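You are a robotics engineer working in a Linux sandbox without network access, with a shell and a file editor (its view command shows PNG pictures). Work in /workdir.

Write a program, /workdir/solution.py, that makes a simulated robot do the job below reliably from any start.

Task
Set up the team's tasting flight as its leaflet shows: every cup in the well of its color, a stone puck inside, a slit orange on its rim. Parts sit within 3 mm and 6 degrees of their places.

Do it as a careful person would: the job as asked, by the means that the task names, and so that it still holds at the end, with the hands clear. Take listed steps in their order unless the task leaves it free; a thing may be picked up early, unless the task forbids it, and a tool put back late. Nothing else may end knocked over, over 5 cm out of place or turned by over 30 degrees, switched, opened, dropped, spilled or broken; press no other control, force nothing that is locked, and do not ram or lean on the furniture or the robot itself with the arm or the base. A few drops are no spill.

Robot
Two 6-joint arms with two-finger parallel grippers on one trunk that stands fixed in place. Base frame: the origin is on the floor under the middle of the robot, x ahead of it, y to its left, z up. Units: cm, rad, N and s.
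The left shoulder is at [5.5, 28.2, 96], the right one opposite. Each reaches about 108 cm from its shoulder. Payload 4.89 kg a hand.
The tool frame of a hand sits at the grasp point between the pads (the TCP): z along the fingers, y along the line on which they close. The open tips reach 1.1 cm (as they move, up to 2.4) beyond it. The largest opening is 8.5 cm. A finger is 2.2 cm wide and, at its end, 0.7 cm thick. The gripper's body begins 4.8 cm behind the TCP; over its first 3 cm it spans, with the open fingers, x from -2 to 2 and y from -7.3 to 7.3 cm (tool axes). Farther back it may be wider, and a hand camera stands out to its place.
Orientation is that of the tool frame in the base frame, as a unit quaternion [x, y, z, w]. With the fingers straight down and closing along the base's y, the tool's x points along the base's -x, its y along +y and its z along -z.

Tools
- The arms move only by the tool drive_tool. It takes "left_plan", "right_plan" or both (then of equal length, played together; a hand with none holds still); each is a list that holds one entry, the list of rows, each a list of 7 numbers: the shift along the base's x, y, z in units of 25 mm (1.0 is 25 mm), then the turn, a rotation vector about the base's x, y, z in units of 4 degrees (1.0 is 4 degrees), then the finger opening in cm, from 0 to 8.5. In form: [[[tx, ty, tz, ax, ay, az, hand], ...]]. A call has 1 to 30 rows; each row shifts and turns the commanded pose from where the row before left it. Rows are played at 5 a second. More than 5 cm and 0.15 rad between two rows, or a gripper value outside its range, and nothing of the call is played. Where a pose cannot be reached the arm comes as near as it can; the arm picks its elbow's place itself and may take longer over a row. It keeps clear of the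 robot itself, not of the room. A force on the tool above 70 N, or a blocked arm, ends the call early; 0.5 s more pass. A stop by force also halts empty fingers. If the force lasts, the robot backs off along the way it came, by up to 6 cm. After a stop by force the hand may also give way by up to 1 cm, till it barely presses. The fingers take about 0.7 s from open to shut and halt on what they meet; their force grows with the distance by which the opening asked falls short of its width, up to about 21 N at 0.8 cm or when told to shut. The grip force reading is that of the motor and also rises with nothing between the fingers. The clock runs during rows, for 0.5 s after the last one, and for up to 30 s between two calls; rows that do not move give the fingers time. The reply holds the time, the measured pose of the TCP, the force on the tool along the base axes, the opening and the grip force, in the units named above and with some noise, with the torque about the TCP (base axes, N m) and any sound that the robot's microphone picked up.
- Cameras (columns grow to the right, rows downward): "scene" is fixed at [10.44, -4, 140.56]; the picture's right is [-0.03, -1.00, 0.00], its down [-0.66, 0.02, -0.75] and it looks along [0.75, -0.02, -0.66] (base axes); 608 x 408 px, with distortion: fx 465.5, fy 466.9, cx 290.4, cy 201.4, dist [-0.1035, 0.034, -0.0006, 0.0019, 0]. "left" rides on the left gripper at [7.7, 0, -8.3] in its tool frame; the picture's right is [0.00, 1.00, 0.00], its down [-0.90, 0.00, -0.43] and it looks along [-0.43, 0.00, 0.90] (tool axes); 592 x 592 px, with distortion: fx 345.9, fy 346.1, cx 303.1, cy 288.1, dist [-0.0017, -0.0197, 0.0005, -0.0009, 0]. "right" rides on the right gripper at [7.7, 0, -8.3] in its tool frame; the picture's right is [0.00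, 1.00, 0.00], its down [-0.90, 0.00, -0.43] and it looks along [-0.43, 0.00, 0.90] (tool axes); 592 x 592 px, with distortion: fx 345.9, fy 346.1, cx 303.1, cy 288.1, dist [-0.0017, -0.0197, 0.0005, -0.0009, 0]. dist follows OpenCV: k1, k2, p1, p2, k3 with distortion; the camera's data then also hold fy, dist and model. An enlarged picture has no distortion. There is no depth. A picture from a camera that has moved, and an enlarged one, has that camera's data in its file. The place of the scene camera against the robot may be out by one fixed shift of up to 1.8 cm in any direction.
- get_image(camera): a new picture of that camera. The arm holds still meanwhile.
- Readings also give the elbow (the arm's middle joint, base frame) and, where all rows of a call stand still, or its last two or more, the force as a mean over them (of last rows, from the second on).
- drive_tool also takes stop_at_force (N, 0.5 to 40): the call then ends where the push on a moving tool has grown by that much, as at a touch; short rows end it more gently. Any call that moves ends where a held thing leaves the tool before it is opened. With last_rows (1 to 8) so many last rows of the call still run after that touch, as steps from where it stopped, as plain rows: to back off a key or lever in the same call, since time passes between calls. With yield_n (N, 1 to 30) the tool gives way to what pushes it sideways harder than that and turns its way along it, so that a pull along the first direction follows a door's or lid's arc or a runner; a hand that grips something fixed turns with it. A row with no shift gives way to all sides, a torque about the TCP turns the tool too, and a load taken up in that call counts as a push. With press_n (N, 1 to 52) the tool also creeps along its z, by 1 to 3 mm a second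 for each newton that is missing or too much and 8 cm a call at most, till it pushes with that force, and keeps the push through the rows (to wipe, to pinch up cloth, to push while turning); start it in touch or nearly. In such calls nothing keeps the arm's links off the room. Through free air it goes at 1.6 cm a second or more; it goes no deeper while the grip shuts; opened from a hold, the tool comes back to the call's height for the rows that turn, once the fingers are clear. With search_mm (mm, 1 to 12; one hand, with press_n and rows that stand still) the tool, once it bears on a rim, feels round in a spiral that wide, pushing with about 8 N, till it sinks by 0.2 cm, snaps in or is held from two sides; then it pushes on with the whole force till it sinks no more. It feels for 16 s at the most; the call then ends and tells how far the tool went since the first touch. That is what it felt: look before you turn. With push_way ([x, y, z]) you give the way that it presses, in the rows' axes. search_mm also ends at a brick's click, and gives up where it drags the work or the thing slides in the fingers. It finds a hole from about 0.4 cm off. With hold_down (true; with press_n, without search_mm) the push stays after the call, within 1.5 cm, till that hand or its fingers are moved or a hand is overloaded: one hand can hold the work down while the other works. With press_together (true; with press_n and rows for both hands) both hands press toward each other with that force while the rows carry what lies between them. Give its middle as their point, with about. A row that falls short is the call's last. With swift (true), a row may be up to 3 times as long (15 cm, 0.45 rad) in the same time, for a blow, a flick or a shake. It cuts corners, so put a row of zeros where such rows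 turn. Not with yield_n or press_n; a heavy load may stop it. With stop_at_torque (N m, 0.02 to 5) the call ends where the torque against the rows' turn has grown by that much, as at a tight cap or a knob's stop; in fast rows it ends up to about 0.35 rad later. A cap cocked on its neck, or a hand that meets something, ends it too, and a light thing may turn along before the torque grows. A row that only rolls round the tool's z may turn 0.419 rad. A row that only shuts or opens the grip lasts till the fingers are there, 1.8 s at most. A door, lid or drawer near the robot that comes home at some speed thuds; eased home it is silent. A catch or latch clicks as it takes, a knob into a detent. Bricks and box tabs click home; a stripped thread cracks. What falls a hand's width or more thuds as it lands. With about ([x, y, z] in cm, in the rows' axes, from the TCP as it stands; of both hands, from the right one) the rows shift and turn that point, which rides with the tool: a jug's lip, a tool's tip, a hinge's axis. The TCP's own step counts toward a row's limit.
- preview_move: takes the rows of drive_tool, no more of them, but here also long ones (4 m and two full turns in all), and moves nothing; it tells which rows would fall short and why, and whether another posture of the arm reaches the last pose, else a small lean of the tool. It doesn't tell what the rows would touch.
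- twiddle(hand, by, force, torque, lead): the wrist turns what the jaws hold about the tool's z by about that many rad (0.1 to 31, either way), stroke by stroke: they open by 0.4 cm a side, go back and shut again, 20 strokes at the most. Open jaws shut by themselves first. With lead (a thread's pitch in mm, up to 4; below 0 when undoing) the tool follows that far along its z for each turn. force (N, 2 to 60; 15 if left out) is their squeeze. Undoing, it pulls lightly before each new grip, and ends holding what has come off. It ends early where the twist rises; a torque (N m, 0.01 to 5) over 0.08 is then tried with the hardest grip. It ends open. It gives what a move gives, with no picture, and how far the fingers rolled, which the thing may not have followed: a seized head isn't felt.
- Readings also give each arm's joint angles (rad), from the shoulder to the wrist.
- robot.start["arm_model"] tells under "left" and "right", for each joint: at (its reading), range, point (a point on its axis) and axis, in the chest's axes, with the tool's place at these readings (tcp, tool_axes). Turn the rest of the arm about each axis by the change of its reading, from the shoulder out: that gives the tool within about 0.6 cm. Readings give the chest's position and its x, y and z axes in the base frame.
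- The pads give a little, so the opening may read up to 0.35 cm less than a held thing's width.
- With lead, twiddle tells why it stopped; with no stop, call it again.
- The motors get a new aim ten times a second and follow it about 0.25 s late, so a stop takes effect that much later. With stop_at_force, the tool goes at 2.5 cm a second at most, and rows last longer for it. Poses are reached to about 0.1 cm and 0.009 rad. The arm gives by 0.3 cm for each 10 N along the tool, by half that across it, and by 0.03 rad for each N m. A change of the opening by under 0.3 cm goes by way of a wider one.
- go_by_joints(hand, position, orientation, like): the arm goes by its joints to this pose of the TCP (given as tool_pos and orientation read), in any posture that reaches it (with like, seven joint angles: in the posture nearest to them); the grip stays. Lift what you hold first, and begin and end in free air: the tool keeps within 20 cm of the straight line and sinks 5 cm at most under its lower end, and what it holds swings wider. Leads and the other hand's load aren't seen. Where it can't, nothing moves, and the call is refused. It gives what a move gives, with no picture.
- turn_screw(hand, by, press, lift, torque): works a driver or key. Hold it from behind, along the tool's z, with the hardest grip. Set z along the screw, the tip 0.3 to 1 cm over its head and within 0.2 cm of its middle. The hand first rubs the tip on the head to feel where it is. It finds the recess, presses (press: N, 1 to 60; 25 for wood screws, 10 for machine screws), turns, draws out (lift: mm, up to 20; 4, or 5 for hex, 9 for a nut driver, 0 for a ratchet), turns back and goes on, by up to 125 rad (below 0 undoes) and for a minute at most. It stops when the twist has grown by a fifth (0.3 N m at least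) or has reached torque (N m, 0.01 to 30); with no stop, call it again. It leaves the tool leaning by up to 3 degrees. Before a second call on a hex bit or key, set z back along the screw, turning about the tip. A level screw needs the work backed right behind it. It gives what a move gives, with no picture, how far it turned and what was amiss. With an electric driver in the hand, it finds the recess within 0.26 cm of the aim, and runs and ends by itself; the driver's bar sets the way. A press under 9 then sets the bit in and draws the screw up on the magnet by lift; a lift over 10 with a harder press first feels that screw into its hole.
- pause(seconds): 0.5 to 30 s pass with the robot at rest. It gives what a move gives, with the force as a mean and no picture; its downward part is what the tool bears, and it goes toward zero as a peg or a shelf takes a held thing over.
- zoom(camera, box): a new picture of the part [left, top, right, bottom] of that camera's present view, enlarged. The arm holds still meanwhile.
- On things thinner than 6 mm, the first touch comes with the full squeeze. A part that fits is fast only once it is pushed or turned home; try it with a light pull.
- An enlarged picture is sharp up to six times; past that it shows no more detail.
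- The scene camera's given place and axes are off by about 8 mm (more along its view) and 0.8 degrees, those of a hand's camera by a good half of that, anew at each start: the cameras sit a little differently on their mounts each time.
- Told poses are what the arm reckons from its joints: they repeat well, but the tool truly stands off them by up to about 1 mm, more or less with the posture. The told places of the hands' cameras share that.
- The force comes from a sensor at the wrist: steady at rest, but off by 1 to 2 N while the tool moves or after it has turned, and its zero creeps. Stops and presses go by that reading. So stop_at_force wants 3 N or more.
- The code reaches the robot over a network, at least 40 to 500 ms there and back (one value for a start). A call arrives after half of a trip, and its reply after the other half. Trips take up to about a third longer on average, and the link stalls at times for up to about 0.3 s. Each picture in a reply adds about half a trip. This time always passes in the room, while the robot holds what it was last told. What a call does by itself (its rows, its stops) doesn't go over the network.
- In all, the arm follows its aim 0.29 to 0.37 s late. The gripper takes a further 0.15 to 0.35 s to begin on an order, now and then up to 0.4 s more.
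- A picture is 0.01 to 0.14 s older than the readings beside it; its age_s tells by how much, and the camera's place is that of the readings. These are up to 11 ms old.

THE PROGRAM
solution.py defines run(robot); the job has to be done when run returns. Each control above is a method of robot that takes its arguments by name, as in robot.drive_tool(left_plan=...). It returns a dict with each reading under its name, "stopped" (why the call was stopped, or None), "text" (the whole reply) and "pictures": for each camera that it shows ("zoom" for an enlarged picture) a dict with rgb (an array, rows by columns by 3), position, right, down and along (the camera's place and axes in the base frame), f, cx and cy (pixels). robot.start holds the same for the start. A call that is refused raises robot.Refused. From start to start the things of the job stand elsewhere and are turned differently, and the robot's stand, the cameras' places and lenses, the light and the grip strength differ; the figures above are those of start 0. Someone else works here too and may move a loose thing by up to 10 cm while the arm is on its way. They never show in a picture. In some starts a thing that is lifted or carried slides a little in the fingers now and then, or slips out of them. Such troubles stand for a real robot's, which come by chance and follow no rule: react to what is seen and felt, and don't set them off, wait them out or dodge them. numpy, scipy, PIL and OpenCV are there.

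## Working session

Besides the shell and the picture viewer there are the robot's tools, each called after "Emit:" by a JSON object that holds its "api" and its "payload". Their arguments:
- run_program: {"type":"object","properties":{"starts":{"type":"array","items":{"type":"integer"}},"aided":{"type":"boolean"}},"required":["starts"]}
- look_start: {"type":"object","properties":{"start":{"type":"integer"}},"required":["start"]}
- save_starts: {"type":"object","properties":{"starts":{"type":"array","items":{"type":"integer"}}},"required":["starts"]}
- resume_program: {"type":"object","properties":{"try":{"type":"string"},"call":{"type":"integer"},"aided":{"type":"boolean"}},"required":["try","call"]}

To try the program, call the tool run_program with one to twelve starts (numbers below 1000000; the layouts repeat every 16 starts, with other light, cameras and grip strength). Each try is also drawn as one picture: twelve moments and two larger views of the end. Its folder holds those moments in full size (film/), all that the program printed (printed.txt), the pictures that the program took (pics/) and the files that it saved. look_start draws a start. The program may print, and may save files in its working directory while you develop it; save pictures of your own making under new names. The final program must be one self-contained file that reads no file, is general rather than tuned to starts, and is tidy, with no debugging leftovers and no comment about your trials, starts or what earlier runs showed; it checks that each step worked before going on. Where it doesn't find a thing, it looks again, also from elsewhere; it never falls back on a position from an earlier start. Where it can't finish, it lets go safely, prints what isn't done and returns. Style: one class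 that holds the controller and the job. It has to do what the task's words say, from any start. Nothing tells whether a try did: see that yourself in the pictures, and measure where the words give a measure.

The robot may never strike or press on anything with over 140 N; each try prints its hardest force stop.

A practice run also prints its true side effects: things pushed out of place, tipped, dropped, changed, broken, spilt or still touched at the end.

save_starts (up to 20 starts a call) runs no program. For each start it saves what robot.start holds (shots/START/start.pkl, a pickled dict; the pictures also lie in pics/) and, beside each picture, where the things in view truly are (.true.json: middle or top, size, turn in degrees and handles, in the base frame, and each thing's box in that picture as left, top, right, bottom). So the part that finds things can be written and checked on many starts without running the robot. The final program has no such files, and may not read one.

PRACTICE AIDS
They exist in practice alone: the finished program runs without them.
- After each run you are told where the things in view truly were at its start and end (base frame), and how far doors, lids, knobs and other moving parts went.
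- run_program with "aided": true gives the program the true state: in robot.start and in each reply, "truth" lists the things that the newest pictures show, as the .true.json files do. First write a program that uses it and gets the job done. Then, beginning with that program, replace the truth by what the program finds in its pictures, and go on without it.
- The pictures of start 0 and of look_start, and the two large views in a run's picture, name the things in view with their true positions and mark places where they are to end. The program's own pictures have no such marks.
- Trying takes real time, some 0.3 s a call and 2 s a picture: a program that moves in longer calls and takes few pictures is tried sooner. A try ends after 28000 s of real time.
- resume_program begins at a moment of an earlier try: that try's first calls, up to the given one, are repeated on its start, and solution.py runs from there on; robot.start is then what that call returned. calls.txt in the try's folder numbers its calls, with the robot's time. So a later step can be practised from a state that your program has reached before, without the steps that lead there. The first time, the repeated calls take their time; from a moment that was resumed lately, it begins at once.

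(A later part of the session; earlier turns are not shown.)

```bash
cd /workdir; sed -n 1,300p dev/p3_job.py
```

```text
    # ------------------------------------------------------------------ surveying

    def tour(self, hand, stations):
        """The views of one hand's camera from stations (target, distance, yaw, lean)."""
        self.park(self.other(hand))
        self.opening[hand] = OPEN
        views = []
        for station in stations:
            pose = self.viewpoint(hand, *station)
            if pose is not None:
                self.travel(hand, pose)
                views.append(self.look(hand))
        return views

    def heading(self, hand, point):
        return bearing(point - self.links[hand].base)

    def nearer_hand(self, point):
        return min(HANDS, key=lambda hand: np.linalg.norm(point[:2] - self.links[hand].base[:2]))

    def survey(self):
        """Look the whole work place over, calibrate the cameras, and list all parts."""
        for hand in HANDS:
            self.park(hand)
        views = [self.look("scene")]
        score, board = self.spot_board(views[0])
        self.log("spot", float(score))
        if score < 2.7:
            score, board = max((self.spot_board(self.look(hand)) for hand in HANDS), key=lambda found: found[0])
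        if score > 2.7 or self.board is None:
            self.board = board
        for hand in HANDS:
            stations = [(self.on_board(x, 4), 42, self.board[2] + 90, -10) for x in (-15, 15)]
            if hand not in self.mount:
                heading = self.heading(hand, self.on_board(0))
                stations += [(self.on_board(0), 26, heading + roll, lean) for roll, lean in ((80, 0), (0, 15), (-80, 0))]
            found = self.tour(hand, stations)
            if hand not in self.mount:
                self.calibrate(found)
            views += found
        if "scene" not in self.mount:
            self.calibrate(views[:1])
        settled = [part for well in self.find_board(views) for part in self.inspect(well)]
        self.take_stock(views, settled)
        if self.lacking("cup") or self.lacking("puck") or self.rack is None:
            for hand, side in zip(HANDS, (-1, 1)):
                spots = [self.on_board(side * x, y) for x, y in ((0, -8), (28, -8), (28, 16), (0, 16))]
                views += self.tour(hand, [(spot, 36, self.heading(hand, spot), -15) for spot in spots])
            self.take_stock(views, settled)
        if self.lacking("orange"):
            self.search_oranges(self.lacking("orange"))

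    def lacking(self, kind):
        return max(5 - sum(part.kind == kind for part in self.parts), 0)

    def search_oranges(self, count):
        """Look from close by for fallen oranges: first where something went wrong, then all over the work place."""
        spots = [self.on_board(x, y) for x, y in itertools.product((27, 9, -9, -27), (-12, 6))]
        spots.sort(key=lambda spot: min((np.linalg.norm(spot - place) for place in self.mishaps), default=0))
        found = []
        for spot in self.mishaps[:2] + spots:
            hand = self.nearer_hand(spot)
            stations = [(spot + [0, 0, 2], 24, self.heading(hand, spot) + roll, 12) for roll in (-110, 0, 110)]
            ranked = sorted(found + self.find_fallen(self.tour(hand, stations), spot), key=lambda one: -one[0])
            found = [(score, part) for k, (score, part) in enumerate(ranked) if score > 0.7 and all(
                np.linalg.norm(middle_of(part) - middle_of(better)) > 1.0 for _, better in ranked[:k])][:count]
            self.log("fallen", spot, [(round(float(score), 2), part.kind, part.pose) for score, part in ranked[:5]])
            if len(found) == count:
                break
        for _, part in found:
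            part.fallen = True
            self.parts.append(part)

    def close_up(self, well):
        """A view straight down into a well."""
        seat = self.place_of("cup", well)
        hand = self.nearer_hand(seat)
        views = self.tour(hand, [(seat[:3], 21, self.heading(hand, seat[:3]), -18)])
        if not views:
            raise Trouble("a cup cannot be looked into")
        return views[0]

    def inspect(self, well):
        """Look into this well. Returns the parts there."""
        seat, view = self.place_of("cup", well), self.close_up(well)
        pose, share, _ = fit_outline([view], rim_outline, seat, [1, 1, 0, 0, 0])
        if share < 0.55:
            return []
        votes = self.color_votes([view], pose)
        if votes[well] < 0.35:
            return [new_part("cup", pose, color=int(votes.argmax()))]
        cup = new_part("cup", pose, well if np.linalg.norm(pose - seat) < 0.42 else None, well)
        parts, place = [cup], self.place_on(cup, "orange")
        pose, share, _ = fit_outline([view], orange_outline, place, [0.6, 0.6, 0, 14, 0])
        self.log("inspect", well, cup.pose - seat, pose - place, float(share))
        if share > 0.7:
            right = np.linalg.norm(pose[:2] - place[:2]) < 0.22 and abs(pose[3] - place[3]) < 4.5
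            parts.append(new_part("orange", pose, well if right else None))
            hide(view, hull("orange", pose, 0.12))
        lies, pose = self.find_puck_in(view, cup)
        self.log("puck lies", lies, pose - cup.pose)
        if lies:
            parts.append(new_part("puck", pose, well))
            parts[-1].centred = lies == "flat" and np.linalg.norm(pose[:2] - cup.pose[:2]) < 0.2
        return parts

    def take_stock(self, views, settled):
        """List the parts that the views show beside those in the wells."""
        self.parts = list(settled)
        self.leaflet = self.find_leaflet(views) or self.leaflet
        self.rack = self.find_rack(views)
        self.parts += self.find_cups(views, [color for color in range(5) if all(one.color != color for one in settled)])
        self.parts += [new_part("puck", pose) for pose in self.find_pucks(views)]
        self.parts += [new_part("orange", slot) for slot in self.slots() if not self.tries(slot)][:self.lacking("orange")]

    # ------------------------------------------------------------------ planning

    def placed(self, kind, well):
        return next((part for part in self.parts if part.kind == kind and part.well == well), None)

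    def place_on(self, cup, kind):
        """The pose in which a puck or an orange is let go over this cup."""
        rim = cup.pose[:3] + [0, 0, CUP_HEIGHT]
        if kind == "puck":
            return np.array([*rim[:2], rim[2] + 0.2 - TIP_HEIGHT, 0, 0])
        yaw = self.board[2] + ORANGE_BEARING
        return np.array([*(rim + turn(2, yaw) @ [RIM_MIDDLE, 0, -SLIT_DEPTH]), yaw, 0])

    def place_of(self, kind, well):
        if kind == "cup":
            return np.array([*self.on_board((well - 2) * WELL_PITCH, 0, WELL_FLOOR), 0, 0])
        return self.place_on(self.placed("cup", well), kind)

    def hover(self, hand, kind, poses, grip):
        """The poses of the hand that would hold the part at carrying height over these poses."""
        poses = np.array(poses, float)
        poses[..., 2] = self.ceiling() + KINDS[kind].slide
        return self.within_reach(hand, holding(poses, grip))

    def lookout(self, hand, kind, poses, grip):
        """The poses of the hand at carrying height from which its camera sees these poses past a held part."""
        hands = self.hover(hand, kind, poses, grip)
        axes, angle = tool_axes(hands), KINDS[kind].sight + 0.2 * np.maximum(-hands[..., 4], 0)
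        eye, ray = hands[..., :3] + axes @ CAMERA, (axes @ turn(1, -angle))[..., 2]
        target = poses[..., :3] + [0, 0, 1]
        hands[..., :3] += target - eye - ray * (target - eye)[..., 2:] / ray[..., 2:]
        return self.within_reach(hand, hands)

    def furniture(self):
        """The shapes of the board and the rack."""
        rack = [] if self.rack is None else [prism(self.rack[:3], [3.5, 11.5, RACK_TOP], self.rack[3])]
        return board_shapes(self.on_board, self.board[2]) + rack

    def effort(self, hand, part, poses, grip, opening):
        """How awkward it is for the hand to have the part at each of these poses (inf where it cannot be done),
        and the roll of its wrist there."""
        low, high = holding(poses, grip), self.hover(hand, part.kind, poses, grip)
        corner = low + UP * np.minimum(high[:, 2:3] - low[:, 2:3], STRAIGHT)
        way = np.vstack([low, (low + corner) / 2, corner, (corner + high) / 2, high,
                         self.lookout(hand, part.kind, poses, grip)])
        apart = [(np.linalg.norm(one.pose[:2] - poses[0, :2]), shape_of(one)) for one in self.parts if one is not part]
        supports = self.fixtures()[:1] + [shape for distance, shape in apart if distance < 2.7 and opening]
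        others = self.fixtures()[1:] + [shape for distance, shape in apart if 2.7 <= distance < 25]
        (others if part.kind in ("cup", "puck") else supports).extend(self.furniture())
        room = self.clearance(hand, way, hand_balls(opening), others, False).reshape(6, -1).min(0)
        fingers = np.vstack([hand_balls(min(width_of(part.kind), opening)), hand_balls(opening)])
        rests = self.clearance(hand, low, fingers, supports, False) < 0
        arm = self.posture(hand, way)
        bend = arm.bend.reshape(6, -1).min(0)
        cost = 3 * np.clip(1.6 - room, 0, 2) ** 2 + 0.05 * np.maximum(32 - bend, 0) + 0.02 * np.abs(low[:, 4])
        return np.where((room < 0.25) | rests, np.inf, cost), arm.roll[:len(poses)]

    def plan(self, part, goal):
        """The least awkward way to take the part and to put it at the goal, or None."""
        kind, plans = KINDS[part.kind], []
        starts, goals = alike_poses(part.kind, part.pose), alike_poses(part.kind, goal)
        for lean, hand in itertools.product(kind.leans, HANDS):
            if plans and min(plan.cost for plan in plans) < 0.04 * abs(lean):
                break
            grip = planned_grip(part.kind, lean)
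            taking, roll = self.effort(hand, part, starts, grip, kind.wide)
            if not np.isfinite(taking).any():
                continue
            putting, end_roll = self.effort(hand, part, goals, grip, kind.loose)
            costs = (taking[:, None] + putting + 0.002 * np.abs(roll[:, None] - end_roll)
                     + 0.001 * (np.abs(roll[:, None]) + np.abs(end_roll)))
            first, last = np.unravel_index(costs.argmin(), costs.shape)
            if np.isfinite(costs[first, last]):
                plans.append(SimpleNamespace(part=part, hand=hand, grip=grip, cost=costs[first, last], well=None,
                                             start=starts[first], goal=goals[last]))
        return min(plans, key=lambda plan: plan.cost, default=None)

    def free_spots(self, part):
        """Poses on the table beside the board where the part would rest free."""
        shapes = [shape_of(one) for one in self.parts if one is not part] + self.fixtures()[1:] + self.furniture()
        lean = np.copysign(90, part.pose[4])
        z, yaw, lean = (ORANGE_THICK / 2, lean, lean) if part.kind == "slice" else (0, ORANGE_BEARING, 0)
        points = [self.on_board(x, y, z) for x, y in itertools.product(range(-24, 25, 6), (-10, 10, 14))]
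        return [np.array([*point, self.board[2] + yaw, lean]) for point in points
                if min(prism_distance(shape, point + [0, 0, 0.5]) for shape in shapes) > 5]

    def relay(self, part, goal):
        """A plan that brings the part to a spot from which it can be put at the goal, or None."""
        plans = []
        for spot in self.free_spots(part):
            first, stands = self.plan(part, spot), part.pose
            part.pose = spot
            second = first and self.plan(part, goal)
            part.pose = stands
            if second:
                first.cost += second.cost
                plans.append(first)
        return min(plans, key=lambda plan: plan.cost, default=None)

    def righting(self):
        """A plan that stands a slice up on the table, or lays it where the hand has the room for that; or None."""
        for part in [part for part in self.parts if part.kind == "slice"]:
            spots = sorted(self.free_spots(part), key=lambda spot: np.linalg.norm(spot[:2] - self.on_board(6, -20)[:2]))
            goals = [np.array([*spot[:2], self.table + RIGHTED_HEIGHT, self.board[2] + yaw, 0])
                     for spot in spots[:5] for yaw in (135, 90, 45)]
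            plans = [plan for plan in (self.plan(part, goal) for goal in goals) if plan]
            plan = min(plans, key=lambda plan: plan.cost, default=None) or (goals and self.relay(part, goals[1]))
            if plan:
                return plan
        return None

    def choose(self, kind, wells):
        """Share the loose parts out among the wells. Returns the plan to begin with, or None.

        Easy parts go first, but a cup that needs a leaning hand goes before the board fills up.
        """
        parts = [part for part in self.parts if part.kind == kind and part.well is None]
        plans, costs = {}, np.full((len(parts), len(wells)), 1000.0)
        for (i, part), (j, well) in itertools.product(enumerate(parts), enumerate(wells)):
            if kind != "cup" or part.color == well:
                plans[i, j] = self.plan(part, self.place_of(kind, well))
                costs[i, j] = plans[i, j].cost if plans[i, j] else 100
        urgency = {pair: 0.12 * abs(plan.grip[4]) for pair, plan in plans.items() if plan and kind == "cup"}
        for i, j in sorted(zip(*linear_sum_assignment(costs)), key=lambda pair: costs[pair] - urgency.get(pair, 0)):
            if 6 < costs[i, j] < 1000:
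                relay = self.relay(parts[i], self.place_of(kind, wells[j]))
                if relay and relay.cost + 2 < costs[i, j]:
                    return relay
            if plans.get((i, j)):
                plans[i, j].well = wells[j]
                return plans[i, j]
        return self.righting() if kind == "orange" else None

    # ------------------------------------------------------------------ handling

    @staticmethod
    def sight(view, outline, pose, spans, what):
        """The pose of a thing that should be within the spans of this one."""
        found, share, seen = fit_outline([view], outline, pose, spans)
        if share < 0.6 or seen < 0.25 or np.linalg.norm(found[:2] - pose[:2]) > 1.4 * max(spans[:2]):
            raise Trouble(f"the {what} is not where it should be")
        return found

    def holds(self, plan):
        gap, force = (self.state[plan.hand + name] for name in ("_finger_gap", "_grasp_force"))
        return -0.45 < gap - width_of(plan.part.kind) < 0.3 and force > 2

    def check_hold(self, plan):
        if not self.holds(plan):
            raise Trouble(f"the {plan.part.kind} is not between the fingers")

    def take(self, plan):
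        hand, part, kind = plan.hand, plan.part, KINDS[plan.part.kind]
        racked = part.kind == "orange" and abs(plan.start[2] - self.table - RACK_FLOOR) < 0.1
        outline = racked_outline if racked else kind.outline
        self.park(self.other(hand))
        self.opening[hand], part.pose = kind.wide, plan.start
        self.travel(hand, self.lookout(hand, part.kind, part.pose, plan.grip))
        self.tried += [part.pose[:3]] * (not kind.shape[2])
        if not part.fallen:
            part.pose = self.sight(self.look(hand), outline, part.pose, [1, 1, 0, 8 * (not kind.shape[2]), 0], part.kind)
        above = self.hover(hand, part.kind, part.pose, plan.grip)
        self.glide(hand, [(above, 2.5)])
        if self.lower(hand, holding(part.pose, plan.grip)) > 0.25:
            raise Trouble(f"the hand met something over the {part.kind}")
        if not part.fallen:
            self.sight(self.look(hand), outline, part.pose, [0.3, 0.3, 0, 0, 0], part.kind)
        self.load[hand], part.fallen = plan, False
        self.set_fingers(hand, kind.tight)
        self.check_hold(plan)
        plan.grip = grip_of(self.pose(hand), part.pose) * [1, 0, 1, 0, 1]
        if self.lift(hand, above):
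            raise Trouble(f"the {part.kind} did not come up")

    def follow_slide(self, plan, view):
        """Measure how far a held cup has slid in the fingers."""
        pose = self.pose(plan.hand)
        expected = carried(pose, plan.grip)
        slide = self.sight(view, cup_outline, expected - 1.4 * UP, [0.5, 0, 1.7, 0, 6], "held cup") - expected
        slide *= [np.hypot(*slide[:2]) > 0.22] * 2 + [slide[2] < -0.2, False, abs(slide[4]) > 3]
        self.log("SLIDE", slide) if slide.any() else None
        plan.grip = grip_of(pose, expected + slide) * [1, 0, 1, 0, 1]

    def hide_load(self, plan, view):
```

```bash
cd /workdir; sed -n 300,600p dev/p3_job.py
```

```text
    def hide_load(self, plan, view):
        hide(view, hull(plan.part.kind, carried(self.pose(plan.hand), plan.grip), 0.2))
        return view

    def approach(self, plan):
        """Carry the load over its place and look at both. Returns the pose that it is to get."""
        hand, kind, goal = plan.hand, plan.part.kind, plan.goal.copy()
        self.travel(hand, self.lookout(hand, kind, goal, plan.grip))
        self.check_hold(plan)
        view = self.look(hand)
        if kind == "cup":
            self.follow_slide(plan, view)
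        self.hide_load(plan, view)
        if plan.well is not None and kind == "cup":
            goal[:2] = self.sight(view, well_outline, [*goal[:2], self.table, 0, 0], [1, 1, 0, 0, 0], "well")[:2]
        elif plan.well is not None:
            cup = self.placed("cup", plan.well)
            cup.pose = self.sight(view, rim_outline, cup.pose, [0.5, 0.5, 0, 0, 0], "cup")
            goal[:3] = self.place_on(cup, kind)[:3]
        if self.glide(hand, [(self.hover(hand, kind, goal, plan.grip), 2.0)]):
            raise Trouble(f"the {kind} did not arrive")
        return goal

    def release(self, plan, goal):
        """Let the load go, and look at it from above."""
        hand, part = plan.hand, plan.part
        self.check_hold(plan)
        self.set_fingers(hand, KINDS[part.kind].loose)
        self.load[hand], part.pose, part.well = None, goal, plan.well
        self.lift(hand, self.hover(hand, part.kind, goal, plan.grip) + UP * 0.5)
        return self.look(hand)

    def set_down(self, plan):
        part, goal = plan.part, self.approach(plan)
        if not -0.9 < self.lower(plan.hand, holding(goal, plan.grip), 0.8, 1.0) < 1.0:
            raise Trouble(f"the {part.kind} did not come down on the table")
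        view = self.release(plan, goal)
        if part.kind == "slice" and not goal[4]:
            part.kind, goal = "orange", goal + [0, 0, -RIGHTED_HEIGHT, 90, 0]
        part.pose = self.sight(view, KINDS[part.kind].outline, goal, [0.6, 0.6, 0, 0, 0], part.kind)

    def put_cup(self, plan):
        """Lower the cup into its well; where it meets the well's edge, go the way that the edge pushes it."""
        hand, goal = plan.hand, self.approach(plan)
        free, aim = np.array(self.stand(hand, 2)[hand + "_force"]), goal.copy()
        for _ in range(6):
            seated = self.unwound(hand, holding(aim, plan.grip))[0]
            left = self.lower(hand, seated, 1.3, 0.8, force=5.0)
            self.check_hold(plan)
            self.log("left", left)
            if left < 0.3:
                break
            self.play(hand, [seated + UP * (left - 0.25)], rest=2)
            push = self.state[hand + "_force"] - free
            self.play(hand, [seated + UP * (left + 0.4)], rest=1)
            self.log("push", push)
            if np.hypot(*push[:2]) > 1.5:
                aim[:2] += 0.1 * push[:2] / np.hypot(*push[:2])
            self.follow_slide(plan, self.look(hand))
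        else:
            raise Trouble("the cup did not go into its well")
        plan.part.pose = self.sight(self.release(plan, goal), cup_outline, goal, [0.25, 0.25, 0, 0, 0], "placed cup")

    def put_puck(self, plan):
        """The fingers do not fit into the cup beside a puck: they let it go at the rim."""
        hand, cup, goal = plan.hand, self.placed("cup", plan.well), self.approach(plan)
        if self.lower(hand, holding(goal, plan.grip), 0.4) > 0.4:
            raise Trouble("the puck met something over the cup")
        self.sight(self.hide_load(plan, self.look(hand)), rim_outline, cup.pose, [0.3, 0.3, 0, 0, 0], "cup")
        self.centre_puck(plan.part, self.release(plan, goal))

    def centre_puck(self, puck, view):
        """Bring a puck flat into the middle of its cup."""
        cup = self.placed("cup", puck.well)
        for strokes in range(8):
            cup.pose = self.sight(view, rim_outline, cup.pose, [0.3, 0.3, 0, 0, 0], "cup")
            lies, puck.pose = self.find_puck_in(view, cup)
            middle = cup.pose[:3] + [0, 0, CUP_FLOOR]
            way = middle - puck.pose[:3]
            self.log("puck lies", lies, way)
            puck.centred = lies == "flat" and np.linalg.norm(way) < min(0.11 + 0.02 * strokes, 0.17)
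            if puck.centred:
                return
            if lies is None:
                raise Trouble("the puck is not in its cup")
            if lies == "edgewise":
                axis = turn(2, puck.pose[3])[:, 1]
                axis *= np.sign(axis @ way) or 1
                view = self.stroke(puck, middle - 0.95 * axis + [0, 0, 2 * PUCK_RADIUS], 2.05 * axis,
                                   puck.pose[3] + np.array([0, 180]))
            else:
                view = self.stroke(puck, middle - way / 2 + [0, 0, PUCK_HEIGHT], 1.1 * way, np.arange(0, 360, 10))
        raise Trouble("the puck does not come to the middle of its cup")

    def shove(self, part):
        """Draw a fallen part that the fingers cannot get round toward open room."""
        points, middle = hull(part.kind, part.pose, 0), middle_of(part)
        shapes = [shape_of(one) for one in self.parts if one is not part] + self.fixtures()[1:] + self.furniture()
        ways = np.vstack([circle(length, 0, 24)[:, :3] for length in (4, 7, 10)])
        paths = middle + np.linspace(0, 1, 11)[:, None, None] * ways
        paths[..., 2] = points[:, 2].min() + 0.6
        walls = [shape for shape in shapes if shape[0][2] + shape[2][2] > paths[0, 0, 2]]
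        gaps = np.min([prism_distance(shape, paths) for shape in walls], axis=0)
        room = np.min([prism_distance(shape, paths[-1] * [1, 1, 0] + [0, 0, self.table]) for shape in shapes], axis=0)
        merit = np.minimum(room, 5) - 8 * np.maximum(np.minimum(gaps[0], 2.5) - gaps.min(0), 0) - 0.1 * ways[:, 0]
        way = ways[np.argmax(merit - 0.1 * np.linalg.norm(ways, axis=1))]
        top = points[:, 2].max() if part.kind != "slice" else middle[2] + ORANGE_THICK / 2
        self.log("shove", part.kind, part.pose, way)
        self.stroke(part, np.array([*middle[:2], top]), way, np.arange(0, 360, 10))

    def stroke(self, part, spot, way, yaws):
        """Press the shut fingers on a spot of the part, draw them along the way, and look at the outcome."""
        poses, options = np.array([[*spot, yaw, 0] for yaw in yaws], float), []
        for lean, hand in itertools.product(KINDS["puck"].leans, HANDS):
            costs, roll = self.effort(hand, part, poses, touch_grip(lean), 0.0)
            here = self.pose(hand)
            costs += 0.01 * np.linalg.norm(here[:3] - spot) + 0.002 * np.abs(roll - self.posture(hand, here[None]).roll)
            options.append((costs.min(), hand, lean, poses[costs.argmin()]))
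        cost, hand, lean, pose = min(options, key=lambda option: option[0])
        if not np.isfinite(cost):
            raise Trouble(f"the fingers cannot get at the {part.kind}")
        grip = touch_grip(lean)
        touch = holding(pose, grip)
        self.park(self.other(hand))
        self.opening[hand] = 0.0
        self.travel(hand, self.hover(hand, "puck", pose, grip))
        self.stand(hand, 3)
        self.glide(hand, [(touch + UP * 3.6, 1.5)])
        left = self.lower(hand, touch, 0.6, 0.3)
        self.log("touch", left)
        if abs(left) < 1.8:
            self.glide(hand, [(touch + UP * left + [*way, 0, 0], max(0.08, np.linalg.norm(way) / 30))], press_n=3.0)
        self.glide(hand, [(self.pose(hand) + UP * 3.6, 0.8), (self.hover(hand, "puck", pose, grip), 1.5),
                          (self.lookout(hand, "puck", pose, grip), 2.5)])
        return self.look(hand)

    def put_orange(self, plan):
        """Feel along the orange for the spot where its slit takes the rim."""
        hand, orange, goal = plan.hand, plan.part, self.approach(plan)
        along = np.array([*turn(2, goal[3])[:, 0], 0, 0])
        for offset in (0, -0.1, 0.1, -0.2, 0.2, -0.3, 0.3, -0.42, 0.42):
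            seated = holding(goal + offset * along, plan.grip)
            if offset:
                self.glide(hand, [(self.pose(hand) + UP * 0.5, 0.5), (seated + UP * (left + 0.5), 0.5)])
            left = self.lower(hand, seated, SLIT_DEPTH + 0.4, 0.5)
            if 0.25 < left < 1.15:
                left = self.lower(hand, seated, left, 0.3, force=8.0)
            self.check_hold(plan)
            self.log("left", offset, left)
            if left < 1.15:
                break
        else:
            raise Trouble("the orange did not go onto the rim")
        orange.pose = self.sight(self.release(plan, goal), orange_outline, goal, [0.3, 0.3, 0, 6, 0], "placed orange")

    def fetch(self, plan):
        self.take(plan)
        if plan.well is None:
            self.set_down(plan)
        else:
            {"cup": self.put_cup, "puck": self.put_puck, "orange": self.put_orange}[plan.part.kind](plan)

    def rise(self, hand, height):
        pose = self.pose(hand)
        if pose[2] < height:
            self.glide(hand, [(pose + UP * min(3.6, height - pose[2]), 0.8),
                              (self.within_reach(hand, pose + UP * (height - pose[2])), 1.8)])

    def put_back(self, plan):
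        """Stand the load on the table, at the least awkward spot that takes it."""
        hand, part = plan.hand, plan.part
        spots = self.free_spots(part) + [part.pose] * bool(abs(part.pose[2] - self.table) < 0.1)
        poses = np.array([[*spot[:3], yaw, spot[4]] for spot in spots for yaw in part.pose[3] + np.arange(0, 360, 30)])
        costs = np.concatenate([self.effort(hand, part, some, plan.grip, KINDS[part.kind].loose)[0]
                                for some in poses.reshape(len(spots), -1, 5)])
        costs += 0.02 * np.linalg.norm(poses[:, :2] - self.pose(hand)[:2], axis=1)
        for _ in range(4):
            plan.goal, plan.well = poses[costs.argmin()], None
            costs[np.linalg.norm(poses[:, :2] - plan.goal[:2], axis=1) < 5] = np.inf
            try:
                self.rise(hand, self.hover(hand, part.kind, plan.goal, plan.grip)[2])
                self.set_down(plan)
            except Trouble as trouble:
                print(trouble)
            if not self.load[hand] or not self.holds(plan):
                return
        self.lower(hand, self.pose(hand) - UP * 15)

    def let_go(self):
        """Get both hands empty and clear of the work."""
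        for hand in HANDS:
            if self.load[hand] and self.holds(self.load[hand]):
                self.put_back(self.load[hand])
            if self.load[hand]:
                gap = self.stand(hand, 2)[hand + "_finger_gap"]
                self.set_fingers(hand, min(max(gap, width_of(self.load[hand].part.kind)) + 1.2, OPEN))
            self.load[hand] = None
            if self.board is not None and self.pose(hand)[2] < self.table + 20:
                self.mishaps.insert(0, np.array([*self.pose(hand)[:2], self.table]))
            self.rise(hand, self.ceiling() + 4.5)

    # ------------------------------------------------------------------ the job

    def wanting(self, kind):
        """The wells that lack a part of this kind and are ready for it."""
        return [well for well in range(5) if not self.placed(kind, well)
                and all(self.placed(earlier, well) for earlier in STEPS[:STEPS.index(kind)])]

    def undone(self):
        """What the flight still lacks, in words."""
        lacks = [f"the {kind} of the {color} well is not in its place"
                 for kind in STEPS for well, color in enumerate(HUES) if not self.placed(kind, well)]
        return lacks + [f"the puck of the {list(HUES)[puck.well]} well is not flat in the middle of its cup"
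                        for puck in self.stray_pucks()]

    def stray_pucks(self):
        return [part for part in self.parts if part.kind == "puck" and part.well is not None and not part.centred]

    def put_all(self, kind):
        """Put the parts of this kind into the wells that are ready for them."""
        for _ in range(4 * len(HUES)):
            if not self.wanting(kind):
                return
            plan = self.choose(kind, self.wanting(kind))
            if plan is None:
                break
            self.fetch(plan)
            self.misses[kind] *= plan.well is None
        fallen = [part for part in self.parts if part.fallen and KINDS[part.kind].step == kind]
        if fallen:
            self.shove(fallen[self.misses[kind] % len(fallen)])
        raise Trouble(f"a fallen {kind} had to be drawn clear" if fallen else f"no {kind} is found within reach")

    def centre_all(self):
        """Bring the pucks that are off into the middles of their cups, taking down an orange that is in the way."""
        for puck in self.stray_pucks():
            orange = self.placed("orange", puck.well)
            plan = orange and self.relay(orange, orange.pose)
            if plan:
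                self.fetch(plan)
            if plan or not orange:
                self.centre_puck(puck, self.close_up(puck.well))

    def build(self):
        """Take the leaflet's steps in their order; a step that keeps failing is left. Returns whether any was due."""
        busy = False
        for step in ("cup", "puck", "centring", "orange"):
            if self.misses[step] < PATIENCE and (self.stray_pucks() if step == "centring" else self.wanting(step)):
                busy = True
                try:
                    self.centre_all() if step == "centring" else self.put_all(step)
                except Trouble:
                    self.misses[step] += 1
                    raise
        return busy

    def work(self):
        """Survey and build in turns, till a survey finds nothing more to do."""
        checked = False
        for _ in range(ROUNDS):
            try:
                self.let_go()
                self.survey()
                checked = not self.build()
            except (Trouble, self.robot.Refused) as trouble:
                print(f"{trouble}; looking again")
                self.log("TROUBLE", trouble)
            if checked:
                break
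        lacks = self.undone() + ["the finished flight was not checked"] * (not checked)
        try:
            self.let_go()
            for hand in HANDS:
                self.park(hand)
        except (Trouble, self.robot.Refused) as trouble:
            lacks.append(f"the hands are not parked ({trouble})")
        print("Not done: " + "; ".join(lacks) if lacks else "The tasting flight is set up.")
```

```bash
cd /workdir; cat dev/b_drops.py; cat dev/x_dev.py; cat dev/mk.sh dev/mkb.sh dev/final.py dev/ed.py; cat dev/b_full.py
```

```text
class Clumsy(Traced):
    armed = None

    def call(self, control, **arguments):
        for hand in HANDS:
            rows = arguments.get(hand + "_plan", [[]])[0]
            if self.armed is not None and self.load[hand] and len(rows) > 3 and sys._getframe(2).f_code.co_name == "travel":
                first = int(self.armed * (len(rows) - 3))
                del rows[first + 3:]
                for row in rows[first:]:
                    row[6] = width_of(self.load[hand].part.kind) + 0.45
                rows += [[0] * 6 + [rows[-1][6]]] * 2 + [[0] * 6 + [self.opening[hand]]] * 3
                TRACE.append(f"DROP {self.load[hand].part.kind} call {self.count + 1} row {first}")
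                self.armed = None
                return dict(super().call(control, **arguments), stopped="the held thing left the tool")
        return super().call(control, **arguments)


def run(robot):
    f = Clumsy(robot)
    rng = np.random.default_rng(int(abs(robot.start["pictures"]["scene"]["f"]) * 1000))
    DATA["cases"] = []
    kind = "cup" if rng.random() < 0.45 else "puck"
    try:
        f.survey()
        if kind == "puck":
            try:
                f.put_all("cup")
            except Trouble:
                f.let_go(); f.survey(); f.put_all("cup")
        known = []
        for k in range(5):
            f.righting = lambda: None
            plan = f.choose(kind, f.wanting(kind))
            if plan is None: break
            known = [p.pose[:2] for p in f.parts if p.kind == kind and p is not plan.part] + known
            try:
                f.take(plan)
                f.armed = rng.random() ** 1.3
                f.approach(plan)
            except Trouble as t:
                TRACE.append(f"TROUBLE {t}")
            f.armed = None
            f.stand(plan.hand, 10)
            f.let_go()
            f.parts = [p for p in f.parts if p is not plan.part]
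            views = [f.look(plan.hand)]
            for hand in HANDS: f.park(hand)
            views.append(f.look("scene"))
            T = {tuple(t["centre"]): t for v in views for t in DATA["truth"].get(v.index, []) if kind in t["name"]}
            new = [t for t in T.values() if all(np.linalg.norm(np.array(t["centre"][:2]) - q) > 0.8 for q in known)]
            known = [np.array(t["centre"][:2]) for t in T.values()]
            TRACE.append(f"FELL {kind} from b{(f.mishaps[0] - f.on_board(0)) @ turn(2, f.board[2])} " + "; ".join(
                f"b{(np.array(t['centre']) - f.on_board(0)) @ turn(2, f.board[2])} t{t['tilt']}" for t in new))
            for t in new:
                spot = np.array([*t["centre"][:2], 76]) + [*rng.uniform(-4, 4, 2), 0]
                hand = f.nearer_hand(spot)
                if t["tilt"] > 2 or t["centre"][2] > (76.9 if kind == "cup" else 74.9):
                    close = f.tour(hand, [(spot, 24, f.heading(hand, spot) + roll, 12) for roll in (-110, 0, 110)])
                    DATA["cases"].append(dict(truth=t, spot=spot, close=[v.index for v in close], snap=f.snapshot()))
                if kind == "cup" and t["tilt"] < 2:
                    f.parts.append(new_part("slice", [*t["centre"][:2], t["centre"][2] + 0.1, 0, 0]))
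    except Exception:
        print(traceback.format_exc()[-400:]); TRACE.append(traceback.format_exc())
    open("trace.txt", "w").write("\n".join(TRACE) + "\n")
    DATA.update(mount=f.mount, board=f.board, start=robot.start)
    pickle.dump(DATA, open("data.pkl", "wb"))


# ---- development tail: tracing
import pickle, sys, time, traceback
np.set_printoptions(precision=2, suppress=True, linewidth=220)
TRACE, DATA = [], dict(views={}, fits=[], truth={}, calls=[])
_fit = fit_outline
ZOOM = False


def fit_outline(views, outline, pose, spans):
    result = _fit(views, outline, pose, spans)
    caller = sys._getframe(1).f_code.co_name
    if caller not in ("calibrate", "confirm", "<genexpr>"):
        name = getattr(outline, "__name__", "?")
        DATA["fits"].append(([v.index for v in views], name, np.array(pose, float), spans, result))
        d = result[0] - pose
        d[:3] = d[:3] @ turn(2, pose[3])
        TRACE.append(f"  fit {views[0].index} {name[:-8]} {result[0]} d{d} {result[1]:.2f}/{result[2]:.2f}")
    return result


class Traced(TastingFlight):
    count = 0
    last = None

    def call(self, control, **arguments):
        reply = super().call(control, **arguments)
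        self.count += 1
        hands = [h for h in HANDS if h + "_plan" in arguments]
        DATA["calls"].append((self.count, control, {k: v for k, v in reply.items() if k not in ("pictures", "truth")}))
        if reply.get("stopped"):
            TRACE.append(f"  call {self.count} STOP {reply['stopped'].split(': ')[-1][:60]} " + " ".join(
                f"{self.pose(h)} F{np.array(reply[h + '_force'])} gap {reply[h + '_finger_gap']}" for h in hands))
        if control == "get_image" and reply.get("truth"):
            DATA["truth"][self.count] = reply["truth"]
        return reply

    def view(self, camera, picture):
        view = super().view(camera, picture)
        view.index = self.count
        DATA["views"][self.count] = dict(
            camera=camera, state={k: v for k, v in self.state.items() if k.split("_")[0] in HANDS},
            picture={k: v for k, v in picture.items() if k != "rgb"})
        return view

    def log(self, *a):
        if a[0] not in ("leaflet",):
            TRACE.append("  " + " ".join(f"{x:.2f}" if isinstance(x, float) else str(x) for x in a))

    def take(self, plan):
        part = plan.part
        TRACE.append(f"take {part.kind} call {self.count} t{self.state['time_s']:.0f} {plan.hand} lean {-plan.grip[4]:.0f} "
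                     f"cost {plan.cost:.1f} {plan.start} -> {plan.goal}")
        DATA.setdefault("snap", {})[self.count] = self.snapshot()
        return super().take(plan)

    def snapshot(self):
        return pickle.dumps({k: getattr(self, k) for k in ("mount", "board", "rack", "leaflet", "parts")})

    def zoom_leaflet(self):
        for hand in HANDS:
            self.park(hand)
        scene = self.look("scene")
        axes = turn(2, self.board[2] + self.leaflet[2]) @ turn(0, -LEAFLET_LEAN)
        corners = self.on_board(*self.leaflet[:2]) + np.array([[x, 0, z] for x in (5, 22) for z in (1, 11)]) @ axes.T
        px = project(scene, corners)
        box = [int(v) for v in (*np.maximum(px.min(0), 0), *np.minimum(px.max(0), [607, 407]))]
        try:
            zoom = self.call("zoom", camera="scene", box=box)["pictures"]["zoom"]
            DATA["views"][self.count] = dict(camera="zoom", picture={k: v for k, v in zoom.items() if k != "rgb"})
            DATA["leaflet_zoom"] = (zoom, corners)
        except Exception as e:
            TRACE.append(f"zoom failed {e}")

    def set_fingers(self, hand, opening):
        super().set_fingers(hand, opening)
        TRACE.append(f"  fingers {opening:.1f}: gap {self.state[hand + '_finger_gap']} grip {self.state[hand + '_grasp_force']} "
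                     f"F{np.array(self.state[hand + '_force'])}")

    def survey(self):
        first = self.board is None
        DATA.setdefault("snap", {})[self.count] = self.snapshot()
        TRACE.append(f"survey call {self.count} t{self.state['time_s']:.0f}")
        super().survey()
        if first and ZOOM:
            self.zoom_leaflet()
        TRACE.append(f"survey done call {self.count} board {self.board} " + " ".join(p.kind[0] + str("" if p.well is None else p.well) for p in self.parts))


def run(robot):
    flight = Traced(robot)
    try:
        flight.work()
    except Exception:
        print(traceback.format_exc()[-400:]); TRACE.append(traceback.format_exc())
    print("calls", flight.count, "time", flight.state["time_s"])
    open("trace.txt", "w").write("\n".join(TRACE) + "\n")
    DATA.update(mount=flight.mount, board=flight.board, start=robot.start)
    pickle.dump(DATA, open("data.pkl", "wb"))
#!/bin/sh
cd /workdir && cat dev/p[0-9]_*.py dev/${1:-x_dev}.py > solution.py && python3 -c "import ast;ast.parse(open('/workdir/solution.py').read())" && wc -l solution.py
#!/bin/sh
# builds solution.py = parts + tracing + Dropper + the given body
cd /workdir && python3 - "$1" <<'P'
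import sys
base=open('dev/x_dev.py').read().split('def run(robot)')[0]
open('dev/x_tmp.py','w').write(base+open('dev/x_drop_body.py').read()+open(f'dev/{sys.argv[1]}.py').read())
P
dev/mk.sh x_tmp
"""builds the clean solution.py"""
import re,glob,ast
s=''.join(open(f).read() for f in sorted(glob.glob('/workdir/dev/p[0-9]_*.py')))
s=re.sub(r'\n    def log\(self, \*a\):\n        pass\n','',s)
s=re.sub(r'(?m)^ *self\.log\(.*\n','',s)
s=s.rstrip()+'\n\n\ndef run(robot):\n    TastingFlight(robot).work()\n'
ast.parse(s); assert '.log(' not in s
open('/workdir/solution.py','w').write(s); print(len(s.splitlines()),'lines; longest',max(map(len,s.splitlines())))
def sub(name, *pairs):
    s=open(name).read()
    for a,b in zip(pairs[::2],pairs[1::2]):
        assert s.count(a)==1,(name,s.count(a),a)
        s=s.replace(a,b)
    open(name,'w').write(s)
def cut(name, start, end, new):
    s=open(name).read(); assert s.count(start)==1,(s.count(start),start); i=s.index(start); j=s.index(end,i+1)
    open(name,'w').write(s[:i]+new+s[j:])

class Clumsy(Traced):
    """Lets parts slip out early in the carry, and stops like the real thing."""
    armed = None
    takes = 0

    def take(self, plan):
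        super().take(plan)
        if plan.part.kind == KIND:
            self.takes += 1
            if self.takes in self.when:
                self.armed = self.rng.random() ** 1.5

    def call(self, control, **arguments):
        for hand in HANDS:
            rows = arguments.get(hand + "_plan", [[]])[0]
            if self.armed is not None and self.load[hand] and len(rows) > 3 and sys._getframe(2).f_code.co_name == "travel":
                first = int(self.armed * (len(rows) - 3))
                del rows[first + 3:]
                for row in rows[first:]:
                    row[6] = width_of(self.load[hand].part.kind) + 0.45
                rows += [[0] * 6 + [rows[-1][6]]] * 2 + [[0] * 6 + [self.opening[hand]]] * 3
                TRACE.append(f"DROP {self.load[hand].part.kind} call {self.count + 1} row {first}")
                self.armed = None
                reply = super().call(control, **arguments)
                return dict(reply, stopped="the held thing left the tool")
        return super().call(control, **arguments)

    def survey(self):
        super().survey()
        T = {tuple(t["centre"]): t for c in sorted(DATA["truth"])[-3:] for t in DATA["truth"][c] if KIND in t["name"]}
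        odd = [t for t in T.values() if t["tilt"] > 2 or min(abs(t["centre"][2] - z) for z in (75.9, 80.3, 77.1, 77.7, 76.8, 74.8)) > 0.11]
        TRACE.append("ODD " + "; ".join(f"b{(np.array(t['centre']) - self.on_board(0)) @ turn(2, self.board[2])} y{t['yaw']} t{t['tilt']}" for t in odd))


KIND = "orange"


def run(robot):
    flight = Clumsy(robot)
    flight.rng = np.random.default_rng(int(abs(robot.start["pictures"]["scene"]["f"]) * 1000))
    flight.when = (int(flight.rng.integers(1, 3)), int(flight.rng.integers(4, 7)))
    try:
        flight.work()
    except Exception:
        print(traceback.format_exc()[-400:]); TRACE.append(traceback.format_exc())
    print("calls", flight.count, "time", flight.state["time_s"])
    open("trace.txt", "w").write("\n".join(TRACE) + "\n")
    DATA.update(mount=flight.mount, board=flight.board, start=robot.start)
    pickle.dump(DATA, open("data.pkl", "wb"))
```

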